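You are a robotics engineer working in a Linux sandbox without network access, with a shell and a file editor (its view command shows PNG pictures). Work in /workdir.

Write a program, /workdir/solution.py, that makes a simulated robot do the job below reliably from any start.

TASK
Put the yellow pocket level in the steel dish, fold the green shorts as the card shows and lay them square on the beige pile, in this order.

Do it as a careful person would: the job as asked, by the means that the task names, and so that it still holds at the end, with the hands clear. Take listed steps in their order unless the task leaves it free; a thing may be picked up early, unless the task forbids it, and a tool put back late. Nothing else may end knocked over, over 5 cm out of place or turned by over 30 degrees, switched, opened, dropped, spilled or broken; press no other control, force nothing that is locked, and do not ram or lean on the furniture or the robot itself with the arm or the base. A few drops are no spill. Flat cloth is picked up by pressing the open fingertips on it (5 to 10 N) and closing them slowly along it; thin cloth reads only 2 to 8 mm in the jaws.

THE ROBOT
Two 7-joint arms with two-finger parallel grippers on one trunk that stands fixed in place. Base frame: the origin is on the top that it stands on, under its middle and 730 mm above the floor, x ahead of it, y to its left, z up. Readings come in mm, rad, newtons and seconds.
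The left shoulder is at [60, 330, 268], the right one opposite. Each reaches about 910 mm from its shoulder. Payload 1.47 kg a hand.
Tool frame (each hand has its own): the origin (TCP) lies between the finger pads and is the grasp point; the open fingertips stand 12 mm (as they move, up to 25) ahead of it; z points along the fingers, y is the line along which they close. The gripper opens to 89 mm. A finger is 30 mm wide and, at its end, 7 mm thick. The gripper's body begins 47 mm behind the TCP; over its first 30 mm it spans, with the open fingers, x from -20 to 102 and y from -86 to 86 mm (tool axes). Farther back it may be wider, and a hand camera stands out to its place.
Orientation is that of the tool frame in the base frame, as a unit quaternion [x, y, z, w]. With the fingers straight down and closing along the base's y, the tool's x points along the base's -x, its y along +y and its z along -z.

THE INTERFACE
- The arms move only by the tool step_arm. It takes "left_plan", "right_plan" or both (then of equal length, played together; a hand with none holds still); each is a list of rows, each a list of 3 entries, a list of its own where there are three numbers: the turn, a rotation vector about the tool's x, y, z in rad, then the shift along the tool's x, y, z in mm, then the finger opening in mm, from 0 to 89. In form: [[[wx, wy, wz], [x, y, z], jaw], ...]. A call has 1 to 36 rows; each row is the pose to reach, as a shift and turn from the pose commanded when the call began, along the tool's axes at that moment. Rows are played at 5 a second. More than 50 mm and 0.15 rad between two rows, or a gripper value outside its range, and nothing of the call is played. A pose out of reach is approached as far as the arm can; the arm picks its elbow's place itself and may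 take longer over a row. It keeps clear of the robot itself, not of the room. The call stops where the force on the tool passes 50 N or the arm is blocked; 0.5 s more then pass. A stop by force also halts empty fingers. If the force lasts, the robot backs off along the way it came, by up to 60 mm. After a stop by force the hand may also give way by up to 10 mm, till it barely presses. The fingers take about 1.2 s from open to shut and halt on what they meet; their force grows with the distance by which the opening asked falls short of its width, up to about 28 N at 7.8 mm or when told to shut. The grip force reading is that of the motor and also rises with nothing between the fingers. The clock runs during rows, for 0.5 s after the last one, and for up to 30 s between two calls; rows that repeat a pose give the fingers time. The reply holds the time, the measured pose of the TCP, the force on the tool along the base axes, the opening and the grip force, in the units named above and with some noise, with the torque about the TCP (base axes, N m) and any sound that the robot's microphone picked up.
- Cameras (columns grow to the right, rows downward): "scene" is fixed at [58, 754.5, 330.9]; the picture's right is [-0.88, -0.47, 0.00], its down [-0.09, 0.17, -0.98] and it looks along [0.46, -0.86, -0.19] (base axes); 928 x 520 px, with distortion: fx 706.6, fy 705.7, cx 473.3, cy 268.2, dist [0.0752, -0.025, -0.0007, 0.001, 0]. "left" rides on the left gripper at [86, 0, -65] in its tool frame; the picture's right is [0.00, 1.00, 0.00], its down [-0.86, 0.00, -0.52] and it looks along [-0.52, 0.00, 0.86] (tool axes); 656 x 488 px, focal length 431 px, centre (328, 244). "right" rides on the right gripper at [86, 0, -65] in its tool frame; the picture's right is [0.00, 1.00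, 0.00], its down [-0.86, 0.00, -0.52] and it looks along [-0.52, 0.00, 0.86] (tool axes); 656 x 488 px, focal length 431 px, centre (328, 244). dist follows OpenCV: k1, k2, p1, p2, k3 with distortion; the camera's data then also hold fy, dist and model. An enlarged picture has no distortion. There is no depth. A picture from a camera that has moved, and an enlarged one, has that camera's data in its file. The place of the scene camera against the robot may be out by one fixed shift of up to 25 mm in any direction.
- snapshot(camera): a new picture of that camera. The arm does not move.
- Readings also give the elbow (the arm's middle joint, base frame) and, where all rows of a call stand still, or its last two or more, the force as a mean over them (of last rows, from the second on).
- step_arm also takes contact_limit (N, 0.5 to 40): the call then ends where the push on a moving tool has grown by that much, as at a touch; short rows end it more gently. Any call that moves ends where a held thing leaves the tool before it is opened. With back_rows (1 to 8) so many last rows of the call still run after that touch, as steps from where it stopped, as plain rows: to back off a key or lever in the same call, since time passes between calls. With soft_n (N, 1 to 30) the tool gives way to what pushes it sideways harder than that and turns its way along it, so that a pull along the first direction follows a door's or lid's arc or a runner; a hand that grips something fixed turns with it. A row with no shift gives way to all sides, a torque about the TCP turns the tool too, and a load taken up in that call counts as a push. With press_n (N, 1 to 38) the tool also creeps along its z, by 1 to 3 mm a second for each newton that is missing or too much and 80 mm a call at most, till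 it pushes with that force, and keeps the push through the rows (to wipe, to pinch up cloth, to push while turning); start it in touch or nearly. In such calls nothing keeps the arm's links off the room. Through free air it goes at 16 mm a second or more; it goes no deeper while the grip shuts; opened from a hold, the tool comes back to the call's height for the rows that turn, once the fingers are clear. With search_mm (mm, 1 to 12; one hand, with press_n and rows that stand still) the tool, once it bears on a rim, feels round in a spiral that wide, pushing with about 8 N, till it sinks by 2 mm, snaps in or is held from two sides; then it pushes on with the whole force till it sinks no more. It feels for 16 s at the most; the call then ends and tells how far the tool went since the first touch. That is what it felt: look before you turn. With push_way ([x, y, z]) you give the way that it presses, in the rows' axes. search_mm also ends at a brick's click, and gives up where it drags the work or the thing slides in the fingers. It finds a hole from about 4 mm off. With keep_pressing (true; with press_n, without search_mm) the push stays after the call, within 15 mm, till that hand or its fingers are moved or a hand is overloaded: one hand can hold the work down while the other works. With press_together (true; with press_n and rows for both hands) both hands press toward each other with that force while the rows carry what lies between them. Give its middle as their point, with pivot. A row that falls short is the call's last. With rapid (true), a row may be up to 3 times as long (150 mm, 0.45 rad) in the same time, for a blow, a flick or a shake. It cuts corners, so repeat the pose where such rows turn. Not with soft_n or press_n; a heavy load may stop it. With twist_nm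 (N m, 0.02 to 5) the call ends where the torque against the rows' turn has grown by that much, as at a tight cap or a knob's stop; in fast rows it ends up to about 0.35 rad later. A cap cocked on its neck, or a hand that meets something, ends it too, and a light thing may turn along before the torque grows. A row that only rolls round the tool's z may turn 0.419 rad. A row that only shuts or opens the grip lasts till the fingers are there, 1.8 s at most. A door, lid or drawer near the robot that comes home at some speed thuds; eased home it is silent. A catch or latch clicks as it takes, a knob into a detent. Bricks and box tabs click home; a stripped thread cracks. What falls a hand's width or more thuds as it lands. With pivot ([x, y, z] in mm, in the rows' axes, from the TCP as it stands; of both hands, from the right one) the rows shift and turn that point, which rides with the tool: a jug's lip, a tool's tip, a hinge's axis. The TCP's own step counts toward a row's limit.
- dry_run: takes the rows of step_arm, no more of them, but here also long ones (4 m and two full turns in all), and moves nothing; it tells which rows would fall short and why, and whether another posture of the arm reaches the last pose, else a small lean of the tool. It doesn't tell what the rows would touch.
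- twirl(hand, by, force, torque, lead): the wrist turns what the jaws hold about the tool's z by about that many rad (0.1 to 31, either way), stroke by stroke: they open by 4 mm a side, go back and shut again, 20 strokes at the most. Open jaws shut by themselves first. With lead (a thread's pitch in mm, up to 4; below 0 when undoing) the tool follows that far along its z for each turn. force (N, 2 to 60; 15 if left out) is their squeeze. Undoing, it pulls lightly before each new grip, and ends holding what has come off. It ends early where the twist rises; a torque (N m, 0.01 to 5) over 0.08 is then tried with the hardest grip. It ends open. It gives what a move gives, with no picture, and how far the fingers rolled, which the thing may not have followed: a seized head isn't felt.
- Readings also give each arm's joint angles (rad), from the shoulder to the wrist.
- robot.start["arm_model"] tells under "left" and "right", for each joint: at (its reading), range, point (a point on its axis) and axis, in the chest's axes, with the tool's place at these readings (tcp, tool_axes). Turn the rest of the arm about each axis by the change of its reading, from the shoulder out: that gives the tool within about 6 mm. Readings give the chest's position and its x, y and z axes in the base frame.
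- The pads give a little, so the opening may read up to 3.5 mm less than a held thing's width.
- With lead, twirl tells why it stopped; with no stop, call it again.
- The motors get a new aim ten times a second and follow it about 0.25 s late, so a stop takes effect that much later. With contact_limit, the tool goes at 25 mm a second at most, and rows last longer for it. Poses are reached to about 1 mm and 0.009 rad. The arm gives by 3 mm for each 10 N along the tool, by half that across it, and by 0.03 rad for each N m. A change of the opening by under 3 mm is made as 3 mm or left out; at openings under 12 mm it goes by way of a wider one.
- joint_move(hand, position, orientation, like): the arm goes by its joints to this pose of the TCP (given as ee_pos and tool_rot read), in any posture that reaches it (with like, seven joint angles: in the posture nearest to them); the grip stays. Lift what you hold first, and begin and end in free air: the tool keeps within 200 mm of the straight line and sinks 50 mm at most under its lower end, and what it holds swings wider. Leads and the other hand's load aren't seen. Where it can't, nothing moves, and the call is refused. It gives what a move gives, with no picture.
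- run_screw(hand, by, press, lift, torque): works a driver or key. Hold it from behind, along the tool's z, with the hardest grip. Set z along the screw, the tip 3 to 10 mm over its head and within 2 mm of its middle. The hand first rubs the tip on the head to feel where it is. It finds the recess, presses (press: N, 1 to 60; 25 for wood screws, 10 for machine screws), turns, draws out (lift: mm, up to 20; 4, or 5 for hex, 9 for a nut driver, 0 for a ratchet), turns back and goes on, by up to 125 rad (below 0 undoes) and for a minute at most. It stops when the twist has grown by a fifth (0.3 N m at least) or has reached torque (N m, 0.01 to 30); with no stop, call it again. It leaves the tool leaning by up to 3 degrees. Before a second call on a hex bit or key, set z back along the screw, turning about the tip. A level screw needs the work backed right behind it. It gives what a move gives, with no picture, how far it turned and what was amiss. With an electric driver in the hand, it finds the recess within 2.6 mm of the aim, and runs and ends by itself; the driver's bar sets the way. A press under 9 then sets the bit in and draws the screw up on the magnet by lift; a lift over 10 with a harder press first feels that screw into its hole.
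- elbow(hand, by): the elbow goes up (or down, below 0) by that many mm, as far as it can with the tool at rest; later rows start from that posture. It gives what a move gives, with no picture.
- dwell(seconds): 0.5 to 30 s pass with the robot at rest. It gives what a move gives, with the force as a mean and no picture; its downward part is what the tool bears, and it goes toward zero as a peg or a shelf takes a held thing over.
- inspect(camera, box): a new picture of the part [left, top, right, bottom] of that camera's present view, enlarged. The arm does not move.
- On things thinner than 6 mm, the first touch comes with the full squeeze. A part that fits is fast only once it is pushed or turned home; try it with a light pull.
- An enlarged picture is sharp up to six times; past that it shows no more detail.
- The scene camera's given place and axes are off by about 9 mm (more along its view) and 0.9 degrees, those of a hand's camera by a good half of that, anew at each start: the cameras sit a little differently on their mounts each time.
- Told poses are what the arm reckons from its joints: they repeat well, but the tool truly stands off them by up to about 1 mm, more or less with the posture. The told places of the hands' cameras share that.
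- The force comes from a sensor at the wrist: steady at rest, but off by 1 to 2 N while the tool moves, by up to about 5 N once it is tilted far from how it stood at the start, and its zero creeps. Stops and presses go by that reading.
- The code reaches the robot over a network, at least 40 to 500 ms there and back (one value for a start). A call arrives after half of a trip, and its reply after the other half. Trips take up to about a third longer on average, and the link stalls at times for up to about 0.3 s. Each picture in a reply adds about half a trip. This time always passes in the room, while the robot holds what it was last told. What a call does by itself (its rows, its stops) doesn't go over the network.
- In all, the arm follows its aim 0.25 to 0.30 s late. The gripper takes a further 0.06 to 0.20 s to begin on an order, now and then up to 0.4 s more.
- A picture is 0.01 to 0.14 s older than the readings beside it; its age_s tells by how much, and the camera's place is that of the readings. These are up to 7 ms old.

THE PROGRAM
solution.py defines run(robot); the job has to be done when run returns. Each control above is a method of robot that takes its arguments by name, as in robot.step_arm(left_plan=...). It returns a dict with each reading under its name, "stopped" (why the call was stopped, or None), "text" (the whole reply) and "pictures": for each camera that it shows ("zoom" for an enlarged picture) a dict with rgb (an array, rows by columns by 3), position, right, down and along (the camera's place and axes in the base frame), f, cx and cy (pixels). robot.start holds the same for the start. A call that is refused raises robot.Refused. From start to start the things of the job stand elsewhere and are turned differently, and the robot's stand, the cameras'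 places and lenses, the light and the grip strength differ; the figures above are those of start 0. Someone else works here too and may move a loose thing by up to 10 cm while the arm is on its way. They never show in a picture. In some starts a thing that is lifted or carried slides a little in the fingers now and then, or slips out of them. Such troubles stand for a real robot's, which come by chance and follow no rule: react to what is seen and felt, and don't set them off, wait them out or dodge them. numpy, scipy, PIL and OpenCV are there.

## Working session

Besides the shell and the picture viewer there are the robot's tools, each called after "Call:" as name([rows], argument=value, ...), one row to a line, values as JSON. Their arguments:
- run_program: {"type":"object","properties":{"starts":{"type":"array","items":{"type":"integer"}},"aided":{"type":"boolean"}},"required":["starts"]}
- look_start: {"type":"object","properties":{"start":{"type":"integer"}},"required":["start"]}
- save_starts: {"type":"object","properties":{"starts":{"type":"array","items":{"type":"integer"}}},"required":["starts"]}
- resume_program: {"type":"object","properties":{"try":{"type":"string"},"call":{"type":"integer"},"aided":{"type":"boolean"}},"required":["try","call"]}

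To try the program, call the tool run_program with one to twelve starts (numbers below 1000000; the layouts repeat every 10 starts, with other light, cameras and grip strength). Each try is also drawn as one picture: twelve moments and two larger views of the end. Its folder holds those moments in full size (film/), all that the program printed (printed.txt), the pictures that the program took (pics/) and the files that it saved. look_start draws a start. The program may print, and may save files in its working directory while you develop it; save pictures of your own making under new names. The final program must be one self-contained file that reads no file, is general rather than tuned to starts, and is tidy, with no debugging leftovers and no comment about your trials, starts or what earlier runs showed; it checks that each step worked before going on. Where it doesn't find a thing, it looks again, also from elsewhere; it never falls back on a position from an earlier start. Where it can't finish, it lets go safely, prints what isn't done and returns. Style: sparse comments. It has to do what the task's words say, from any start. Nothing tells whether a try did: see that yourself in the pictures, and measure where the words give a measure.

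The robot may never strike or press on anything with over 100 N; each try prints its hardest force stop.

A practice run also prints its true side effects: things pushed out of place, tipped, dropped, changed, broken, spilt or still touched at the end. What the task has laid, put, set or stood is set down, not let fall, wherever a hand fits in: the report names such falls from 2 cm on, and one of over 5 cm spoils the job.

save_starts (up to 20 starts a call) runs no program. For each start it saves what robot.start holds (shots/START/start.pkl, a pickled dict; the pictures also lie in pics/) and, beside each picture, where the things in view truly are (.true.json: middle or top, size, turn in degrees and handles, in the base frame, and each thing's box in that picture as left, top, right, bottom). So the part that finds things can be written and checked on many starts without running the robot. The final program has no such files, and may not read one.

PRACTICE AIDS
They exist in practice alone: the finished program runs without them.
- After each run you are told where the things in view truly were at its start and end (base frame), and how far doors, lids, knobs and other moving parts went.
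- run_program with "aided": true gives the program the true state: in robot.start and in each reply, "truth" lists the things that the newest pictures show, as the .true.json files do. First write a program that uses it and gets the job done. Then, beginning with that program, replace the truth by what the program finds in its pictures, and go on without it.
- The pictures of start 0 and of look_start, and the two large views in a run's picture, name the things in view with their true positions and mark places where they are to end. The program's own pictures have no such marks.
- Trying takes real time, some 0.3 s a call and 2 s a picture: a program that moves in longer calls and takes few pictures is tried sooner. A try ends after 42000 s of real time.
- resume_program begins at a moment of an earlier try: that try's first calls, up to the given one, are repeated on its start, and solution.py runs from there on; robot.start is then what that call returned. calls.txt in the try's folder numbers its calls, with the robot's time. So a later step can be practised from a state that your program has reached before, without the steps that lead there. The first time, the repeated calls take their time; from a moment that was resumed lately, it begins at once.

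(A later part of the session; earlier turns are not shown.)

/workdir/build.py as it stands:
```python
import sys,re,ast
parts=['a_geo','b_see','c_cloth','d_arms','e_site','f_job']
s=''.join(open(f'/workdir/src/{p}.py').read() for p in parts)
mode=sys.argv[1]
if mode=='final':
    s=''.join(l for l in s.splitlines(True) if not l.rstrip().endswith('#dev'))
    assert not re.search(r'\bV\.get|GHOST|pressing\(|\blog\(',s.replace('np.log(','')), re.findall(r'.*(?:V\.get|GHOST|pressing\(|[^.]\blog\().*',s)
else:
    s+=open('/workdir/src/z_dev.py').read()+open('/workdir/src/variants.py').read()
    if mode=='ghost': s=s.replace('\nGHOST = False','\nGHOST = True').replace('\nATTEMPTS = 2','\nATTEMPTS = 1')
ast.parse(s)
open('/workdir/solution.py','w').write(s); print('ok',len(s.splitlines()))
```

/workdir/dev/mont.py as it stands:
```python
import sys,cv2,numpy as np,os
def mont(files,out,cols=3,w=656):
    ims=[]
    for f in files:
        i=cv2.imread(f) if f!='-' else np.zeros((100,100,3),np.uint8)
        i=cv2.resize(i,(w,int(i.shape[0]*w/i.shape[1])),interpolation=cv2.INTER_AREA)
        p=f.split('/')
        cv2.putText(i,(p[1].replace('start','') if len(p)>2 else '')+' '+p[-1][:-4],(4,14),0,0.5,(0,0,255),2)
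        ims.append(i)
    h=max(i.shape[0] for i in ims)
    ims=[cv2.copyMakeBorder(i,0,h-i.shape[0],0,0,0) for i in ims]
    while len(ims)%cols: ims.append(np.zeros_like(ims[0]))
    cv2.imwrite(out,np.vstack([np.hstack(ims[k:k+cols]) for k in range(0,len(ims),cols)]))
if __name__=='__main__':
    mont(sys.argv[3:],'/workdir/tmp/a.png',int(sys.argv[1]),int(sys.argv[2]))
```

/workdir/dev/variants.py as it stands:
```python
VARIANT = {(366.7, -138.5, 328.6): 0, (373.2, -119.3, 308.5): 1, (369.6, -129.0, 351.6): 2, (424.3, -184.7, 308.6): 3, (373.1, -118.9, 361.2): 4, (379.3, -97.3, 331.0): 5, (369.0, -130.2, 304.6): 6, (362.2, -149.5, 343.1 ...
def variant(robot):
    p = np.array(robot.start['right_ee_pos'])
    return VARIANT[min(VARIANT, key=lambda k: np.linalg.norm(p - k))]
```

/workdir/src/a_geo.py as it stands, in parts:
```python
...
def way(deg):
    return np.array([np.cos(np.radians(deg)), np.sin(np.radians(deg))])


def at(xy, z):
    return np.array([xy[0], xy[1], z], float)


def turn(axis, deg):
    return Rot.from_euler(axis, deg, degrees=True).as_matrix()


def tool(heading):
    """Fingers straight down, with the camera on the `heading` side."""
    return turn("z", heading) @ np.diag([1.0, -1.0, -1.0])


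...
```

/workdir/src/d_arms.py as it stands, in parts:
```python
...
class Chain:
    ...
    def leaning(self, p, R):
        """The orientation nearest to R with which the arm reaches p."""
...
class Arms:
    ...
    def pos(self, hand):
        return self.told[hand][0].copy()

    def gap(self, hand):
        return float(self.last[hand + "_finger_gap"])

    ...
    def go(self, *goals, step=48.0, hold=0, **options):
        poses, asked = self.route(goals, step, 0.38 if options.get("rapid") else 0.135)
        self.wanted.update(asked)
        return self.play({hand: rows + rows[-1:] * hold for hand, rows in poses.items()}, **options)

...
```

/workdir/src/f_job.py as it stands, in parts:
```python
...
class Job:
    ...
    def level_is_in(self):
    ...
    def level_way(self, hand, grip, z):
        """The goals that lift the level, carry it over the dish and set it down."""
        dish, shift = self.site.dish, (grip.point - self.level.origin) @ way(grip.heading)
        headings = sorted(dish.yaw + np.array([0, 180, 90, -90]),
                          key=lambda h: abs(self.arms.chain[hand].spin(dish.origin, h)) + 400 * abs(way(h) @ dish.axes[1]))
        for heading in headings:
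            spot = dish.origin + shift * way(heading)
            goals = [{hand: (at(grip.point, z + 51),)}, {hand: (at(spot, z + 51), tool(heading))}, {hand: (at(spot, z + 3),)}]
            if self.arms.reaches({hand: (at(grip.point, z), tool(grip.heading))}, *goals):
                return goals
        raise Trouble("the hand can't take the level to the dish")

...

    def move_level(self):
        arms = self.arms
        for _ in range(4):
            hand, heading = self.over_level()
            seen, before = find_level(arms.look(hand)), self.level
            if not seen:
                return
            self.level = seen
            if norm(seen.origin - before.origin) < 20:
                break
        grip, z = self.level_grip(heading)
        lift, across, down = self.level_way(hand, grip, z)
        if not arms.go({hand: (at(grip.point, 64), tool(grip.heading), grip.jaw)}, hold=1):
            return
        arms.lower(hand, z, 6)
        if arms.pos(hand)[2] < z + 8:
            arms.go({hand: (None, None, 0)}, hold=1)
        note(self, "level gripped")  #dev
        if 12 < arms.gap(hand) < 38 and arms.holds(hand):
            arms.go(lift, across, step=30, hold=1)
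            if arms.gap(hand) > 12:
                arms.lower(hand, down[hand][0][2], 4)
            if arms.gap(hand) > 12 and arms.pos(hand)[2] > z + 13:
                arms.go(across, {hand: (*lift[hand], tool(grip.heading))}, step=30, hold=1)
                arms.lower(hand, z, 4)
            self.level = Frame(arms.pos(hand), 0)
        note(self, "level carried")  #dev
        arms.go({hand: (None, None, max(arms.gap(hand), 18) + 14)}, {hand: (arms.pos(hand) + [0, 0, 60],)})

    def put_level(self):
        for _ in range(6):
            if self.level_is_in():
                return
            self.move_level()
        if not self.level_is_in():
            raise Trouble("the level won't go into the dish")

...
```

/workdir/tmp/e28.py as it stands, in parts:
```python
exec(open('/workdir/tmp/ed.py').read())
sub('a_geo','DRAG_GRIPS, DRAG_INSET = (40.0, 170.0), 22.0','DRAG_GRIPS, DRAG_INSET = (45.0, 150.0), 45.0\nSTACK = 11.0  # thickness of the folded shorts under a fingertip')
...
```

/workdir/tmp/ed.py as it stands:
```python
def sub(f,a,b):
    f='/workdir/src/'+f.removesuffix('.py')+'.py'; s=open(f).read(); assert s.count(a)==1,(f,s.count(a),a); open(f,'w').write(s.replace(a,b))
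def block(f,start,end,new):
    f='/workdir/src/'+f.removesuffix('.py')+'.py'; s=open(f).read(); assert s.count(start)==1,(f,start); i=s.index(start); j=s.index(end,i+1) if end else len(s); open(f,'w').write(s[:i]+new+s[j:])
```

```bash
cd /workdir; cut -c1-260 runs/028_start140/log.txt | head -70; grep -h -E "TROUBLE|Traceback|Error|END|!!|\?\?" runs/028_start14[1-9]/log.txt | cut -c1-240
```

```text
variant {'deep': 62, 'after': 'wp'}
   q ('r', [0, -44, 0, 98, 0, 111, 0])
   dish score 0.131
   q ('l', [65, -28, 2, 96, -28, 98, 60])
   pile miss 2.4
   q ('l', [-77, -32, 1, 98, 32, 104, -66])
survey (608,130,-4.5) (408,-606,155.0) (229,411,-4.0) (278,-404,145.5) [ 334.6 -134.8]
   q ('l', [31, -27, 0, 110, 27, 80, -59])
   q ('l', [68, -21, 3, 104, -28, 86, 70])
calibrate left [-6.2  3.5] [array([ 332.1, -127.5]), array([ 341.7, -130.3])] [array([333.6,  -0.8, 579.3]), array([334.9,   0. , 580.1])]
   q ('r', [-46, -20, -3, 97, 24, 125, -128])
   q ('r', [-39, -54, -1, 119, 15, 103, -33])
calibrate right [-2.  -2.2] [array([ 281.1, -403.5]), array([ 276.9, -403.3])] [array([ 291.6, -403.5,  579.3]), array([ 312.4, -412. ,  567.5])]
   q ('r', [-53, -28, -1, 129, 28, 63, -63])
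   dish score 0.135
   q ('r', [-41, -61, 0, 139, 14, 97, -37])
level (279,-401,145.1) dish (410,-606,155.0) [192.4 132.4]
      T yellow pocke centre=[279,-401,16] yaw=145
      T steel dish top=[407,-601,4] yaw=-113
      T steel dish centre=[407,-601,10] yaw=-113
   q ('r', [-18, -45, 0, 170, 0, 55, 17])
   level gripped t=46.4 real=98 | r [278, -398, 29] g0.0 F[0.2, -0.4, -0.1]
   level carried t=46.4 real=98 | r [278, -398, 29] g0.0 F[0.2, -0.4, -0.1]
   q ('r', [-53, -28, -1, 129, 28, 63, -63])
   dish score 0.131
   q ('r', [-37, -61, 0, 139, 12, 97, -33])
level (197,-360,151.7) dish (410,-606,155.0) [277.3 215.9]
      T yellow pocke centre=[202,-351,16] yaw=145
      T steel dish top=[407,-601,4] yaw=-113
   q ('r', [-12, -56, 0, 173, 0, 77, 16])
   level gripped t=64.3 real=134 | r [203, -349, 30] g18.1 F[0.2, 0.3, 2.1]
   !! stopped in row 1 (right hand): the force on the tool changed by as much as was asked; the commanded pose now lies on the row's line, as far along as the tool got
   !! stopped in row 1 (right hand): the force on the tool changed by as much as was asked; the commanded pose now lies on the row's line, as far along as the tool got
   level carried t=77.8 real=172 | r [201, -350, 30] g18.1 F[0.3, -0.8, 0.3]
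   q ('r', [-53, -28, -1, 129, 27, 63, -63])
   dish score 0.135
   q ('r', [-12, -60, 0, 136, 3, 105, -10])
level (199,-351,144.6) dish (410,-606,155.0) [282.5 219.7]
      T yellow pocke centre=[199,-351,16] yaw=145
      T steel dish top=[407,-601,4] yaw=-113
   q ('r', [-9, -56, 1, 173, 1, 77, 27])
   !! stopped in row 1 (right hand): the force on the tool changed by as much as was asked; the commanded pose now lies on the row's line, as far along as the tool got
   level gripped t=96.9 real=211 | r [202, -350, 30] g18.1 F[1.7, 2.3, 5.1]
   !! stopped in row 1 (right hand): the force on the tool changed by as much as was asked; the commanded pose now lies on the row's line, as far along as the tool got
   !! stopped in row 1 (right hand): the force on the tool changed by as much as was asked; the commanded pose now lies on the row's line, as far along as the tool got
   !! stopped in row 2 (right hand): the force on the tool changed by as much as was asked; the commanded pose now lies on the row's line, as far along as the tool got
   !! stopped in row 1 (right hand): the force on the tool changed by as much as was asked; the commanded pose now lies on the row's line, as far along as the tool got
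   level carried t=112.4 real=256 | r [201, -350, 30] g18.1 F[0.0, -0.5, 1.0]
   q ('r', [-53, -28, -1, 129, 28, 63, -63])
   dish score 0.132
   q ('r', [-12, -60, 0, 136, 3, 105, -10])
level (197,-351,144.6) dish (408,-608,155.0) [284.2 221.5]
      T yellow pocke centre=[197,-351,16] yaw=145
      T steel dish top=[407,-601,4] yaw=-113
   q ('r', [-9, -56, 1, 173, 0, 77, 26])
   q ('r', [-54, -28, 0, 129, 28, 63, -64])
   dish score 0.132
   q ('r', [-14, -59, 0, 136, 4, 105, -12])
level (197,-350,145.7) dish (408,-608,155.0) [284.6 222.2]
      T yellow pocke centre=[197,-351,16] yaw=145
      T steel dish top=[407,-601,4] yaw=-113
   q ('r', [-9, -56, 1, 173, 0, 78, 26])
   !! stopped in row 1 (right hand): the force on the tool changed by as much as was asked; the commanded pose now lies on the row's line, as far along as the tool got
   level gripped t=141.9 real=317 | r [198, -351, 30] g18.1 F[1.2, -0.7, 5.6]
   !! stopped in row 1 (right hand): the force on the tool changed by as much as was asked; the commanded pose now lies on the row's line, as far along as the tool got
   !! stopped in row 1 (right hand): the force on the tool changed by as much as was asked; the commanded pose now lies on the row's line, as far along as the tool got
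   !! stopped in row 2 (right hand): the force on the tool changed by as much as was asked; the commanded pose now lies on the row's line, as far along as the tool got
   !! stopped in row 1 (right hand): the force on the tool changed by as much as was asked; the commanded pose now lies on the row's line, as far along as the tool got
   level carried t=157.2 real=360 | r [198, -350, 31] g18.1 F[0.0, -0.1, 1.0]
   q ('r', [-54, -28, 0, 129, 28, 63, -64])
   !! stopped in row 1 (right hand): the force on the tool changed by as much as was asked; the commanded pose now lies on the row's line, as far along as the tool got
   !! stopped in row 1 (right hand): the force on the tool changed by as much as was asked; the commanded pose now lies on the row's line, as far along as the tool got
   !! stopped in row 2 (right hand): the force on the tool changed by as much as was asked; the commanded pose now lies on the row's line, as far along as the tool got
   !! stopped in row 1 (right hand): the force on the tool changed by as much as was asked; the commanded pose now lies on the row's line, as far along as the tool got
   !! stopped in row 1 (right hand): the force on the tool changed by as much as was asked; the commanded pose now lies on the row's line, as far along as the tool got
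   !! stopped in row 1 (right hand): the force on the tool changed by as much as was asked; the commanded pose now lies on the row's line, as far along as the tool got
   !! stopped in row 1 (right hand): the force on the tool changed by as much as was asked; the commanded pose now lies on the row's line, as far along as the tool got
   !! stopped in row 1 (right hand): the force on the tool changed by as much as was asked; the commanded pose now lies on the row's line, as far along as the tool got
   !! stopped in row 1 (right hand): the force on the tool changed by as much as was asked; the commanded pose now lies on the row's line, as far along as the tool got
   !! stopped in row 1 (right hand): the force on the tool changed by as much as was asked; the commanded pose now lies on the row's line, as far along as the tool got
   !! stopped in row 2 (right hand): the force on the tool changed by as much as was asked; the commanded pose now lies on the row's line, as far along as the tool got
   !! stopped in row 1 (right hand): the force on the tool changed by as much as was asked; the commanded pose now lies on the row's line, as far along as the tool got
   !! stopped in row 1 (right hand): the force on the tool changed by as much as was asked; the commanded pose now lies on the row's line, as far along as the tool got
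   !! stopped in row 1 (right hand): the force on the tool changed by as much as was asked; the commanded pose now lies on the row's line, as far along as the tool got
   !! stopped in row 1 (right hand): the force on the tool changed by as much as was asked; the commanded pose now lies on the row's line, as far along as the tool got
   !! stopped in row 1 (right hand): the force on the tool changed by as much as was asked; the commanded pose now lies on the row's line, as far along as the tool got
   !! stopped in row 1 (right hand): the force on the tool changed by as much as was asked; the commanded pose now lies on the row's line, as far along as the tool got
```

```bash
cd /workdir; sed -n 28,75p runs/028_start140/calls.txt | cut -c1-200; cat runs/028_start140/printed.txt | head; sed -n 70,120p runs/028_start140/log.txt | cut -c1-200 | grep -v "!! stopped"
```

```text
28 40.9 s snapshot
29 41.1 s dry_run
30 42.4 s step_arm
31 44.5 s step_arm
32 46.4 s step_arm
33 48.3 s step_arm
34 49.8 s step_arm
35 52.4 s joint_move
36 52.5 s snapshot
37 54.6 s joint_move
38 54.8 s snapshot
39 56.8 s joint_move
40 58.1 s step_arm
41 58.3 s dry_run
42 58.5 s dry_run
43 58.6 s snapshot
44 58.9 s dry_run
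45 60.2 s step_arm
46 62.4 s step_arm
47 64.3 s step_arm
48 67.8 s step_arm
49 70.4 s step_arm
50 71.5 s step_arm
51 75.0 s step_arm
52 77.8 s step_arm
53 79.4 s step_arm
54 80.9 s step_arm
55 83.7 s joint_move
56 83.8 s snapshot
57 86.3 s joint_move
58 86.5 s snapshot
59 88.2 s joint_move
60 89.5 s step_arm
61 89.7 s dry_run
62 89.9 s dry_run
63 90.1 s snapshot
64 90.4 s dry_run
65 91.7 s step_arm
66 94.1 s step_arm
67 95.0 s step_arm
68 96.9 s step_arm
69 100.8 s step_arm
70 103.4 s step_arm
71 104.4 s step_arm
72 108.1 s step_arm
73 111.2 s step_arm
74 112.4 s step_arm
75 113.7 s step_arm
Not done: the level won't go into the dish
   q ('r', [-54, -28, 0, 129, 28, 63, -64])
   dish score 0.135
   q ('r', [-12, -59, 0, 136, 3, 105, -10])
level (195,-350,145.9) dish (408,-608,155.0) [285.9 223.4]
      T yellow pocke centre=[195,-351,16] yaw=146
      T steel dish top=[407,-601,4] yaw=-113
   q ('r', [-9, -56, 1, 173, 1, 78, 25])
   level gripped t=176.0 real=400 | r [197, -349, 30] g18.1 F[0.6, 0.7, 4.6]
   level carried t=191.0 real=447 | r [196, -349, 30] g18.1 F[0.2, 0.0, 0.3]
   q ('r', [-54, -28, 0, 129, 28, 63, -64])
   dish score 0.133
   q ('r', [-12, -59, 0, 136, 3, 105, -10])
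level (194,-350,146.3) dish (410,-606,155.0) [287.  224.4]
      T yellow pocke centre=[193,-351,16] yaw=147
      T steel dish top=[407,-601,4] yaw=-113
```

View /workdir/runs/028_start140/film.png

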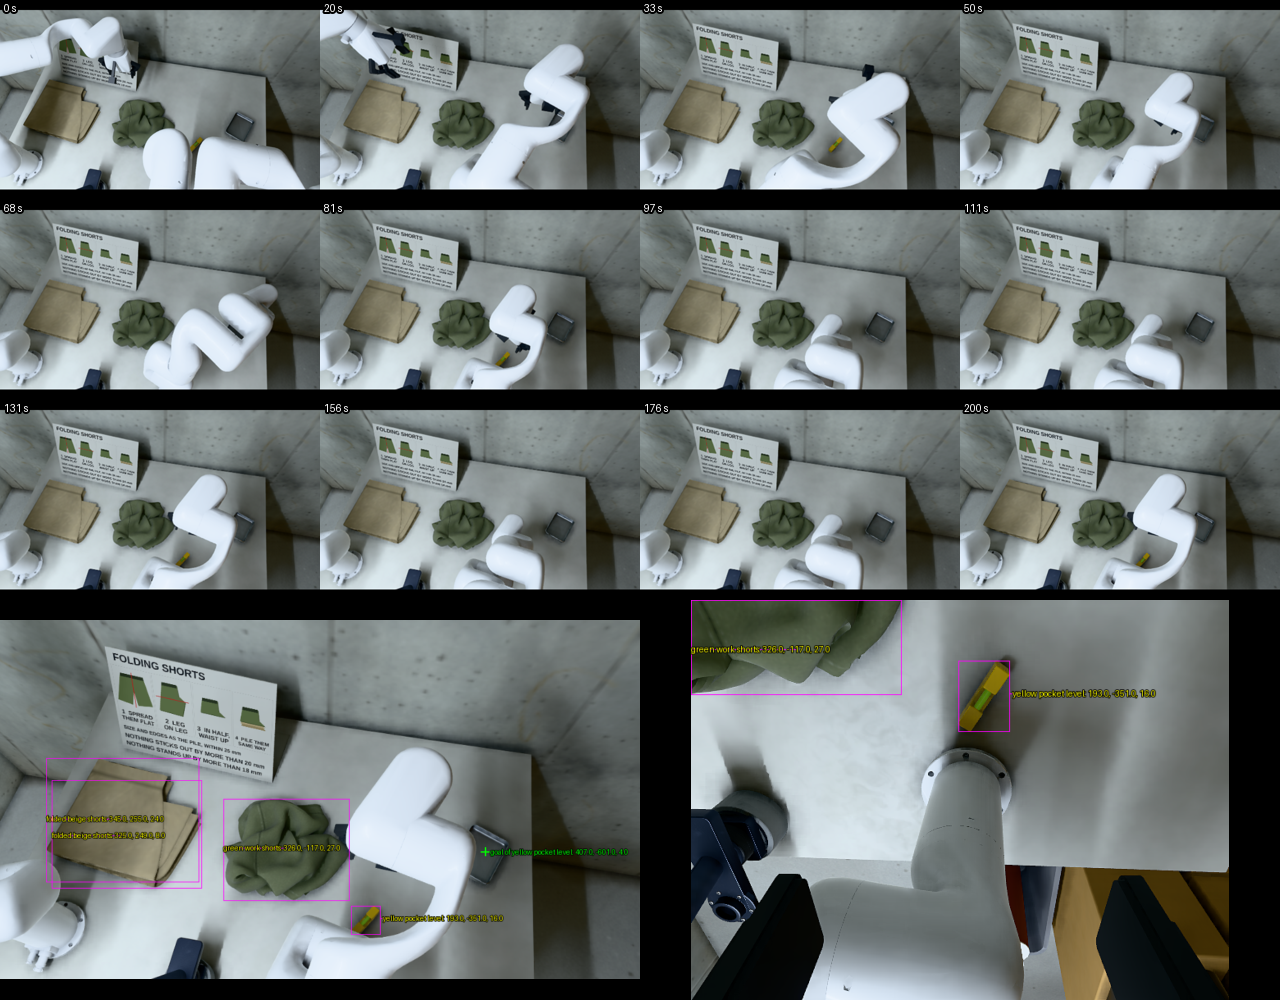

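```bash
cd /workdir; python3 - <<'E'
exec(open('/workdir/tmp/ed.py').read())
sub('f_job','''        for heading in headings:
            spot = dish.origin + shift * way(heading)
            goals = [{hand: (at(grip.point, z + 51),)}, {hand: (at(spot, z + 51), tool(heading))}, {hand: (at(spot, z + 3),)}]
''','''        held = self.arms.chain[hand].leaning(at(grip.point, z), tool(grip.heading))
        for heading in headings:
            spot, R = dish.origin + shift * way(heading), turn("z", heading - grip.heading) @ held
            goals = [{hand: (at(grip.point, z + 51), held)}, {hand: (at(spot, z + 51), R)}, {hand: (at(spot, z + 3),)}]
''')
sub('f_job','''            if arms.gap(hand) > 12 and arms.pos(hand)[2] > z + 13:
                arms.go(across, {hand: (*lift[hand], tool(grip.heading))}, step=30, hold=1)
''','''            if arms.gap(hand) > 12 and arms.pos(hand)[2] > z + 13 + slack:
                arms.go(across, lift, step=30, hold=1)
''')
sub('f_job','    def move_level(self):\n','    def move_level(self, slack):\n        """Takes the level to the dish, or back again if it comes to rest on the rim."""\n')
sub('f_job','''        for _ in range(6):
            if self.level_is_in():
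                return
            self.move_level()
''','''        for slack in (0, 0, 5, 10, 10, 10):
            if self.level_is_in():
                return
            self.move_level(slack)
''')
E
sed -n '/^== k..D/,$p' runs/028_start144/log.txt | cut -c1-230 | grep -v "  T "; grep -h -E "place|drag " runs/028_start14[1359]/log.txt | tr '\n' ' ' | cut -c1-2500
```

```text
== k06D t=205.7 real=432 area 117899
leg on leg (615,245,0.0) length 500 width 254 area 117899 [-190.8   -0.  -225.1   -0.  -254.4   -0.  -263.3   -0. ]
   q ('l', [19, -23, 2, 158, 1, 45, 110]) ('r', [47, 6, 5, 127, -1, 46, -38])
   place [129.6 194.2] 7 cost 5.8
   carried t=221.6 real=460 | l [432, 200, 310] g0.0 F[0.2, 0.4, 0.2] | r [452, 15, 310] g0.0 F[0.2, -0.1, 0.4]
   carried t=224.3 real=466 | l [158, 167, 124] g0.0 F[0.6, 0.5, -0.2] | r [179, -19, 124] g0.0 F[0.0, 0.2, 0.2]
   q ('l', [-94, -32, -3, 108, 30, 106, -89])
   pile miss 1.2
   q ('l', [85, -38, -2, 119, -32, 95, 80])
== k07F t=240.0 real=497 area 72898
folded (130,194,7.0) miss 0.0 own [0. 0.] pile (21,684,24.1) [546.2 574.8] offset [-100.7 -491.6] box [ 0.  0. -0. -0.] on pile [-177.6 -525.2 -112.8 -491.6]
   drag [129.6 194.3] 7.0 grip [128.3 -45. ] bend -0.12 yaws [ 7.   7.6  8.  17.6 24. ] for 24.1
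   q ('l', [34, -39, 3, 168, 2, 51, 42])
   scoop shift [  0.    0.  102.2]
   scooped t=248.3 real=514 | l [262, 167, 129] g0.0 F[0.0, 0.3, 0.4]
   dragged t=255.0 real=530 | l [157, 699, 125] g0.0 F[-0.4, 0.1, 0.9]
   let go t=258.0 real=537 | l [115, 796, 125] g66.4 F[0.3, 0.5, 0.1]
   q ('l', [-94, -34, -3, 115, 30, 102, -91])
== k08F t=262.5 real=546 area 72898
folded (21,684,24.1) miss 0.0 own [0. 0.] pile (21,684,24.1) [0. 0.] offset [0. 0.] box [ 0.  0. -0. -0.] on pile [ 0.1  0.  -0.   0. ]
   q ('l', [-59, -8, -2, 141, 0, 47, -38])
SWEEP 18
   mid t=269.4 real=559 | l [293, 665, 126] g15.7 F[0.8, 0.5, -0.7]
   q ('l', [-94, -34, -3, 115, 30, 102, -92])
== k09F t=275.2 real=574 area 72898
folded (21,684,24.1) miss 0.0 own [0. 0.] pile (21,684,24.1) [0. 0.] offset [0. 0.] box [ 0.  0. -0. -0.] on pile [ 0.1  0.  -0.   0. ]
   q ('l', [-60, -8, -2, 141, -1, 46, -37])
PAT [243, -165]
   pat t=280.8 real=585 | l [310, 633, 125] g29.6 F[0.2, 0.2, -0.1]
PAT [12, -210]
   pat t=284.7 real=593 | l [119, 497, 124] g60.0 F[0.2, 0.6, 0.0]
PAT [14, -70]
   pat t=289.6 real=606 | l [63, 626, 124] g70.5 F[0.2, 0.5, -0.1]
PAT [246, -40]
   pat t=294.9 real=617 | l [262, 748, 125] g40.0 F[0.3, 0.4, -0.4]
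   q ('l', [-94, -34, -3, 115, 30, 102, -91])
== k10F t=298.7 real=626 area 72898
folded (21,684,24.1) miss 0.0 own [0. 0.] pile (21,684,24.1) [0. 0.] offset [0. 0.] box [ 0.  0. -0. -0.] on pile [ 0.1  0.  -0.   0. ]
   q ('r', [29, -56, 1, 147, -16, 62, 34])
   dish score 0.141
level (384,-222,163.7) dish (394,-222,165.0) [-23.6 -42.5]
   place [ 320. -210.] 0 cost 0.1    place [590. -45.] 0 cost 0.0    place [140. -45.] 0 cost 1.1    place [590.  15.] 0 cost 2.4    place [365. 225.] 0 cost 17.7    place [188.3 204. ] 6 cost 5.1    drag [188.3 204. ] 6.2 grip [ 88.4 -45. ] bend -0.03 yaws [ 6.2  0.6 -3.1 -3.6 -3.9] for -4.3    place [215. -15.] 8 cost 0.5    place [515. -30.] -16 cost 3.4    place [140.  60.] 0 cost 0.8    place [560.  15.] 0 cost 2.8    place [380. 195.] -8 cost 17.6    place [285.9 212.4] -9 cost 2.5    drag [285.9 212.4] -9.1 grip [ 99.3 -45. ] bend 0.02 yaws [-9.1 -6.9 -5.4 -5.9 -6.3] for -6.5    place [ 350. -210.] 0 cost 0.2    place [590. -90.] 0 cost 0.0    place [110.  45.] -8 cost 3.2    place [560. -30.] -8 cost 5.3    place [380. 195.] -8 cost 26.0    place [177.9 190. ] 22 cost 2.4    drag [177.9 190.1] 22.4 grip [139.1 -45. ] bend 0.02 yaws [22.4 21.9 21.5 19.6 18.2] for 18.2    place [230. -60.] 8 cost 0.4    place [515.  75.] 16 cost 0.2    place [ 80. -45.] 16 cost 0.7    place [560. -90.] -8 cost 2.9    place [455. -45.] -48 cost 29.3    place [185.1 142.6] 11 cost 2.6    drag [185.1 142.6] 11.1 grip [117.4 -45. ] bend -0.03 yaws [11.1  9.3  8.   8.8  9.4] for 9.3 
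```

```bash
cd /workdir; python3 build.py dev
```

```text
ok 1515
```

Call:
run_program(starts=[140,141,142,143,144,145,146,147,148,149,153,154], aided=true)

```text
start 140: the program ran to its end; ended at 341 s after 187 calls; force stops 0; side effects: none; picture: runs/029_start140/film.png
truly, at the start (base frame, mm): yellow pocket level middle [279.0, -401.0, 16.0], turned 145.0 degrees; steel dish top [407.0, -601.0, 4.0], turned -113.0 degrees; green work shorts middle [326.0, -117.0, 27.0], its own corners (two of the hem, then the upper outer ends) [[300.0, -87.0, 1.0], [252.0, -182.0, 1.0], [446.0, -187.0, 2.0], [377.0, -58.0, 1.0]], the middle of its top edge [436.0, -36.0, 1.0], 24% lying open; folding card middle [612.0, 145.0, 130.0], turned -95.0 degrees; folded beige shorts middle [345.0, 255.0, 24.0], turned -95.0 degrees; folded beige shorts middle [325.0, 249.0, 8.0], turned -97.0 degrees
truly, at the end (base frame, mm): yellow pocket level middle [409.0, -609.0, 20.0], turned 155.0 degrees; green work shorts middle [332.0, 266.0, 50.0], its own corners (two of the hem, then the upper outer ends) [[396.0, 167.0, 65.0], [347.0, 112.0, 32.0], [417.0, 167.0, 54.0], [439.0, 172.0, 43.0]], the middle of its top edge [403.0, 272.0, 46.0], 25% lying open; steel dish middle [407.0, -601.0, 10.0], turned -113.0 degrees
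Starting the shorts over: the folded shorts are out of shape
Starting the shorts over: time limit
Not done: the shorts are not folded neatly on the pile

start 141: the program ran to its end; ended at 493 s after 263 calls; force stops 0; side effects: none; picture: runs/029_start141/film.png
truly, at the start (base frame, mm): yellow pocket level middle [373.0, -72.0, 16.0], turned -42.0 degrees; steel dish top [140.0, -160.0, 4.0], turned -80.0 degrees; green work shorts middle [303.0, 218.0, 27.0], its own corners (two of the hem, then the upper outer ends) [[271.0, 243.0, 1.0], [242.0, 140.0, 1.0], [433.0, 172.0, 2.0], [341.0, 286.0, 1.0]], the middle of its top edge [395.0, 318.0, 1.0], 24% lying open; folding card middle [542.0, 535.0, 130.0], turned -85.0 degrees; steel dish middle [140.0, -160.0, 10.0], turned -80.0 degrees
truly, at the end (base frame, mm): yellow pocket level middle [155.0, -167.0, 20.0], turned 5.0 degrees; steel dish top [140.0, -160.0, 4.0], turned -80.0 degrees; green work shorts middle [209.0, 630.0, 48.0], its own corners (two of the hem, then the upper outer ends) [[269.0, 578.0, 33.0], [127.0, 421.0, 13.0], [360.0, 600.0, 37.0], [312.0, 602.0, 51.0]], the middle of its top edge [342.0, 732.0, 38.0], 29% lying open
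Starting the shorts over: the folded shorts are out of shape
Starting the shorts over: time limit
Not done: the shorts are not folded neatly on the pile

start 142: the program ran to its end; ended at 346 s after 208 calls; force stops 0; side effects: none; picture: runs/029_start142/film.png
truly, at the start (base frame, mm): yellow pocket level middle [344.0, -123.0, 16.0], turned -94.0 degrees; steel dish top [266.0, -310.0, 4.0], turned -64.0 degrees; green work shorts middle [338.0, 153.0, 27.0], its own corners (two of the hem, then the upper outer ends) [[308.0, 180.0, 1.0], [273.0, 79.0, 1.0], [465.0, 99.0, 2.0], [381.0, 219.0, 1.0]], the middle of its top edge [436.0, 248.0, 1.0], 24% lying open; steel dish middle [266.0, -310.0, 10.0], turned -64.0 degrees; folding card middle [626.0, 422.0, 130.0], turned -94.0 degrees
truly, at the end (base frame, mm): yellow pocket level middle [266.0, -313.0, 20.0], turned -155.0 degrees; steel dish top [266.0, -310.0, 4.0], turned -64.0 degrees; green work shorts middle [310.0, 499.0, 45.0], its own corners (two of the hem, then the upper outer ends) [[397.0, 429.0, 40.0], [227.0, 320.0, 1.0], [426.0, 379.0, 45.0], [431.0, 434.0, 39.0]], the middle of its top edge [496.0, 526.0, 25.0], 32% lying open; steel dish middle [266.0, -310.0, 10.0], turned -64.0 degrees; folded beige shorts middle [326.0, 499.0, 24.0], turned -104.0 degrees; folded beige shorts middle [313.0, 501.0, 8.0], turned -107.0 degrees; folding card middle [626.0, 422.0, 130.0], turned -94.0 degrees

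start 143: the program ran to its end; ended at 301 s after 168 calls; force stops 0; side effects: none; picture: runs/029_start143/film.png
truly, at the start (base frame, mm): yellow pocket level middle [227.0, -83.0, 16.0], turned 154.0 degrees; steel dish top [318.0, -234.0, 4.0], turned -178.0 degrees; green work shorts middle [294.0, 156.0, 27.0], its own corners (two of the hem, then the upper outer ends) [[269.0, 187.0, 1.0], [220.0, 92.0, 1.0], [413.0, 85.0, 2.0], [346.0, 215.0, 1.0]], the middle of its top edge [405.0, 236.0, 1.0], 24% lying open; steel dish middle [318.0, -234.0, 10.0], turned -178.0 degrees
truly, at the end (base frame, mm): yellow pocket level middle [324.0, -228.0, 20.0], turned -89.0 degrees; steel dish top [329.0, -237.0, 4.0], turned 176.0 degrees; green work shorts middle [336.0, 44.0, 11.0], its own corners (two of the hem, then the upper outer ends) [[147.0, 206.0, 1.0], [159.0, -117.0, 1.0], [525.0, -141.0, 6.0], [515.0, 191.0, 5.0]], the middle of its top edge [544.0, 51.0, 4.0], 64% lying open; steel dish middle [329.0, -237.0, 10.0], turned 176.0 degrees
Starting the shorts over: time limit
Starting the shorts over: time limit
Not done: the shorts are not folded neatly on the pile

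start 144: the program ran to its end; ended at 301 s after 178 calls; force stops 1, the hardest at 68 N; side effects: none; picture: runs/029_start144/film.png
truly, at the start (base frame, mm): yellow pocket level middle [241.0, -124.0, 16.0], turned 55.0 degrees; steel dish top [386.0, -207.0, 4.0], turned -106.0 degrees; green work shorts middle [293.0, 217.0, 27.0], its own corners (two of the hem, then the upper outer ends) [[263.0, 243.0, 1.0], [228.0, 143.0, 1.0], [420.0, 162.0, 2.0], [336.0, 282.0, 1.0]], the middle of its top edge [391.0, 311.0, 1.0], 24% lying open; steel dish middle [386.0, -207.0, 10.0], turned -106.0 degrees; folding card middle [561.0, 528.0, 130.0], turned -87.0 degrees
truly, at the end (base frame, mm): yellow pocket level middle [394.0, -221.0, 20.0], turned -15.0 degrees; steel dish top [386.0, -207.0, 4.0], turned -106.0 degrees; green work shorts middle [183.0, 597.0, 49.0], its own corners (two of the hem, then the upper outer ends) [[285.0, 544.0, 62.0], [202.0, 360.0, 7.0], [331.0, 648.0, 67.0], [325.0, 644.0, 38.0]], the middle of its top edge [249.0, 689.0, 44.0], 28% lying open
Starting the shorts over: the folded shorts are out of shape
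Starting the shorts over: time limit
Not done: the shorts are not folded neatly on the pile

start 145: the program ran to its end; ended at 315 s after 157 calls; force stops 0; side effects: none; picture: runs/029_start145/film.png
truly, at the start (base frame, mm): yellow pocket level middle [417.0, -161.0, 16.0], turned 72.0 degrees; green work shorts middle [339.0, 148.0, 27.0], its own corners (two of the hem, then the upper outer ends) [[314.0, 179.0, 1.0], [264.0, 85.0, 1.0], [458.0, 76.0, 2.0], [392.0, 206.0, 1.0]], the middle of its top edge [451.0, 227.0, 1.0], 24% lying open; steel dish middle [186.0, -99.0, 10.0], turned 114.0 degrees
truly, at the end (base frame, mm): yellow pocket level middle [200.0, -100.0, 20.0], turned 21.0 degrees; steel dish top [186.0, -99.0, 4.0], turned 114.0 degrees; green work shorts middle [284.0, 195.0, 24.0], its own corners (two of the hem, then the upper outer ends) [[368.0, 127.0, 32.0], [311.0, 105.0, 2.0], [168.0, 114.0, 11.0], [224.0, 259.0, 18.0]], the middle of its top edge [267.0, 157.0, 20.0], 25% lying open
Starting the shorts over: time limit
Starting the shorts over: time limit
Not done: the shorts are not folded neatly on the pile

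start 146: the program ran to its end; ended at 278 s after 138 calls; force stops 0; side effects: none; picture: runs/029_start146/film.png
truly, at the start (base frame, mm): yellow pocket level middle [276.0, -66.0, 16.0], turned -144.0 degrees; steel dish top [323.0, -267.0, 4.0], turned -109.0 degrees; green work shorts middle [302.0, 158.0, 27.0], its own corners (two of the hem, then the upper outer ends) [[271.0, 183.0, 1.0], [240.0, 81.0, 1.0], [432.0, 109.0, 2.0], [342.0, 224.0, 1.0]], the middle of its top edge [396.0, 256.0, 1.0], 24% lying open; steel dish middle [323.0, -267.0, 10.0], turned -109.0 degrees; folding card middle [570.0, 542.0, 130.0], turned -92.0 degrees
truly, at the end (base frame, mm): yellow pocket level middle [332.0, -277.0, 20.0], turned 162.0 degrees; steel dish top [323.0, -267.0, 4.0], turned -109.0 degrees; green work shorts middle [320.0, 22.0, 12.0], its own corners (two of the hem, then the upper outer ends) [[185.0, 212.0, 34.0], [176.0, -157.0, 13.0], [474.0, -107.0, 2.0], [448.0, 221.0, 9.0]], the middle of its top edge [473.0, 62.0, 1.0], 61% lying open; steel dish middle [323.0, -267.0, 10.0], turned -109.0 degrees
Starting the shorts over: time limit
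Starting the shorts over: time limit
Not done: the shorts are not folded neatly on the pile

start 147: the program ran to its end; ended at 319 s after 179 calls; force stops 0; side effects: work shorts is still touched; picture: runs/029_start147/film.png
truly, at the start (base frame, mm): yellow pocket level middle [198.0, -185.0, 16.0], turned -168.0 degrees; steel dish top [330.0, -230.0, 4.0], turned -153.0 degrees; green work shorts middle [361.0, 179.0, 27.0], its own corners (two of the hem, then the upper outer ends) [[331.0, 205.0, 1.0], [298.0, 104.0, 1.0], [490.0, 127.0, 2.0], [403.0, 245.0, 1.0]], the middle of its top edge [457.0, 275.0, 1.0], 24% lying open; steel dish middle [330.0, -230.0, 10.0], turned -153.0 degrees
truly, at the end (base frame, mm): yellow pocket level middle [342.0, -241.0, 20.0], turned 115.0 degrees; steel dish top [330.0, -230.0, 4.0], turned -153.0 degrees; green work shorts middle [291.0, 497.0, 48.0], its own corners (two of the hem, then the upper outer ends) [[398.0, 461.0, 40.0], [216.0, 277.0, 20.0], [409.0, 431.0, 44.0], [445.0, 494.0, 45.0]], the middle of its top edge [434.0, 607.0, 59.0], 31% lying open; steel dish middle [330.0, -230.0, 10.0], turned -153.0 degrees
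Starting the shorts over: the folded shorts are out of shape
Starting the shorts over: time limit
Not done: the shorts are not folded neatly on the pile

start 148: the program ran to its end; ended at 327 s after 192 calls; force stops 0; side effects: none; picture: runs/029_start148/film.png
truly, at the start (base frame, mm): yellow pocket level middle [147.0, -170.0, 16.0], turned -135.0 degrees; steel dish top [400.0, -306.0, 4.0], turned -91.0 degrees; green work shorts middle [338.0, -16.0, 27.0], its own corners (two of the hem, then the upper outer ends) [[306.0, 8.0, 1.0], [281.0, -96.0, 1.0], [470.0, -57.0, 2.0], [374.0, 53.0, 1.0]], the middle of its top edge [426.0, 88.0, 1.0], 24% lying open; steel dish middle [400.0, -306.0, 10.0], turned -91.0 degrees; folding card middle [620.0, 200.0, 130.0], turned -90.0 degrees
truly, at the end (base frame, mm): yellow pocket level middle [408.0, -308.0, 20.0], turned -176.0 degrees; green work shorts middle [343.0, 328.0, 48.0], its own corners (two of the hem, then the upper outer ends) [[407.0, 269.0, 48.0], [398.0, 194.0, 43.0], [459.0, 222.0, 52.0], [457.0, 243.0, 37.0]], the middle of its top edge [400.0, 347.0, 40.0], 26% lying open; steel dish middle [400.0, -305.0, 10.0], turned -91.0 degrees
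Starting the shorts over: the folded shorts are out of shape
Starting the shorts over: time limit
Not done: the shorts are not folded neatly on the pile

start 149: the program ran to its end; ended at 332 s after 174 calls; force stops 1, the hardest at 61 N; side effects: work shorts is still touched; picture: runs/029_start149/film.png
truly, at the start (base frame, mm): yellow pocket level middle [61.0, -172.0, 16.0], turned 145.0 degrees; steel dish top [313.0, -265.0, 4.0], turned -80.0 degrees; green work shorts middle [316.0, 119.0, 27.0], its own corners (two of the hem, then the upper outer ends) [[280.0, 135.0, 1.0], [277.0, 29.0, 1.0], [454.0, 106.0, 2.0], [337.0, 194.0, 1.0]], the middle of its top edge [381.0, 239.0, 1.0], 24% lying open; steel dish middle [313.0, -265.0, 10.0], turned -80.0 degrees; folding card middle [616.0, 419.0, 130.0], turned -86.0 degrees
truly, at the end (base frame, mm): yellow pocket level middle [333.0, -262.0, 20.0], turned 7.0 degrees; steel dish top [313.0, -265.0, 4.0], turned -80.0 degrees; green work shorts middle [283.0, 430.0, 37.0], its own corners (two of the hem, then the upper outer ends) [[232.0, 209.0, 18.0], [181.0, 222.0, 11.0], [418.0, 440.0, 70.0], [432.0, 439.0, 43.0]], the middle of its top edge [365.0, 505.0, 34.0], 32% lying open; steel dish middle [313.0, -265.0, 10.0], turned -80.0 degrees
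Starting the shorts over: the folded shorts are out of shape
Starting the shorts over: time limit
Not done: the shorts are not folded neatly on the pile

start 153: the program ran to its end; ended at 408 s after 206 calls; force stops 0; side effects: none; picture: runs/029_start153/film.png
truly, at the start (base frame, mm): yellow pocket level middle [227.0, -83.0, 16.0], turned 154.0 degrees; steel dish top [318.0, -234.0, 4.0], turned -178.0 degrees; green work shorts middle [294.0, 156.0, 27.0], its own corners (two of the hem, then the upper outer ends) [[269.0, 187.0, 1.0], [220.0, 92.0, 1.0], [413.0, 85.0, 2.0], [346.0, 215.0, 1.0]], the middle of its top edge [405.0, 236.0, 1.0], 24% lying open; steel dish middle [318.0, -234.0, 10.0], turned -178.0 degrees
truly, at the end (base frame, mm): yellow pocket level middle [320.0, -230.0, 20.0], turned -91.0 degrees; steel dish top [318.0, -234.0, 4.0], turned -178.0 degrees; green work shorts middle [334.0, 527.0, 46.0], its own corners (two of the hem, then the upper outer ends) [[406.0, 423.0, 44.0], [361.0, 372.0, 44.0], [463.0, 458.0, 39.0], [457.0, 475.0, 34.0]], the middle of its top edge [455.0, 531.0, 37.0], 26% lying open; steel dish middle [318.0, -234.0, 10.0], turned -178.0 degrees; folded beige shorts middle [356.0, 509.0, 24.0], turned -98.0 degrees; folded beige shorts middle [337.0, 506.0, 8.0], turned -100.0 degrees

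start 154: the program ran to its end; ended at 319 s after 142 calls; force stops 0; side effects: none; picture: runs/029_start154/film.png
truly, at the start (base frame, mm): yellow pocket level middle [241.0, -124.0, 16.0], turned 55.0 degrees; steel dish top [386.0, -208.0, 4.0], turned -106.0 degrees; green work shorts middle [293.0, 217.0, 27.0], its own corners (two of the hem, then the upper outer ends) [[263.0, 243.0, 1.0], [228.0, 143.0, 1.0], [420.0, 162.0, 2.0], [336.0, 282.0, 1.0]], the middle of its top edge [391.0, 311.0, 1.0], 24% lying open; steel dish middle [386.0, -208.0, 10.0], turned -106.0 degrees; folding card middle [561.0, 528.0, 130.0], turned -87.0 degrees
truly, at the end (base frame, mm): yellow pocket level middle [390.0, -210.0, 20.0], turned -13.0 degrees; steel dish top [386.0, -208.0, 4.0], turned -106.0 degrees; green work shorts middle [230.0, 64.0, 26.0], its own corners (two of the hem, then the upper outer ends) [[57.0, -104.0, 1.0], [273.0, 107.0, 8.0], [393.0, 132.0, 25.0], [162.0, 143.0, 13.0]], the middle of its top edge [266.0, 172.0, 19.0], 27% lying open; folding card middle [561.0, 528.0, 130.0], turned -87.0 degrees; folded beige shorts middle [202.0, 597.0, 24.0], turned -67.0 degrees; folded beige shorts middle [181.0, 593.0, 8.0], turned -70.0 degrees; steel dish middle [386.0, -208.0, 10.0], turned -106.0 degrees
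Starting the shorts over: the shorts are not where they should be
Starting the shorts over: time limit
Not done: the shorts are not folded neatly on the pile
```

```bash
cd /workdir; for s in 140 141 142 143 144 145 146 147 148 149 153 154; do echo "$s: $(ls runs/029_start$s/k*.png | sed -E 's/.*k..(.)\.png/\1/' | tr -d '\n') $(grep -h -E 'TROUBLE' runs/029_start$s/log.txt | head -1)"; done; f(){ ls runs/029_start$1/k*$2.png | sed -n $3p; }; L=""; for s in 140 141 142 144; do L="$L $(f $s C '$') $(f $s D '$') $(f $s F 1) $(f $s F 2)"; done; python3 dev/mont.py 4 450 $L
```

```text
140: ATBHCDFFFA TROUBLE the folded shorts are out of shape
141: ATBTBHCCCCDFFA TROUBLE the folded shorts are out of shape
142: ATBHCDFFFF 
143: ATBHCTBHA TROUBLE time limit
144: ATBHCDFFA TROUBLE the folded shorts are out of shape
145: ATBHCCTA TROUBLE time limit
146: ATBHTBHA TROUBLE time limit
147: ATBHCDFFA TROUBLE the folded shorts are out of shape
148: ATBHCDFFFA TROUBLE the folded shorts are out of shape
149: ATBHCDFFA TROUBLE the folded shorts are out of shape
153: ATBHCDFFFF 
154: ATBHAT TROUBLE the shorts are not where they should be
```

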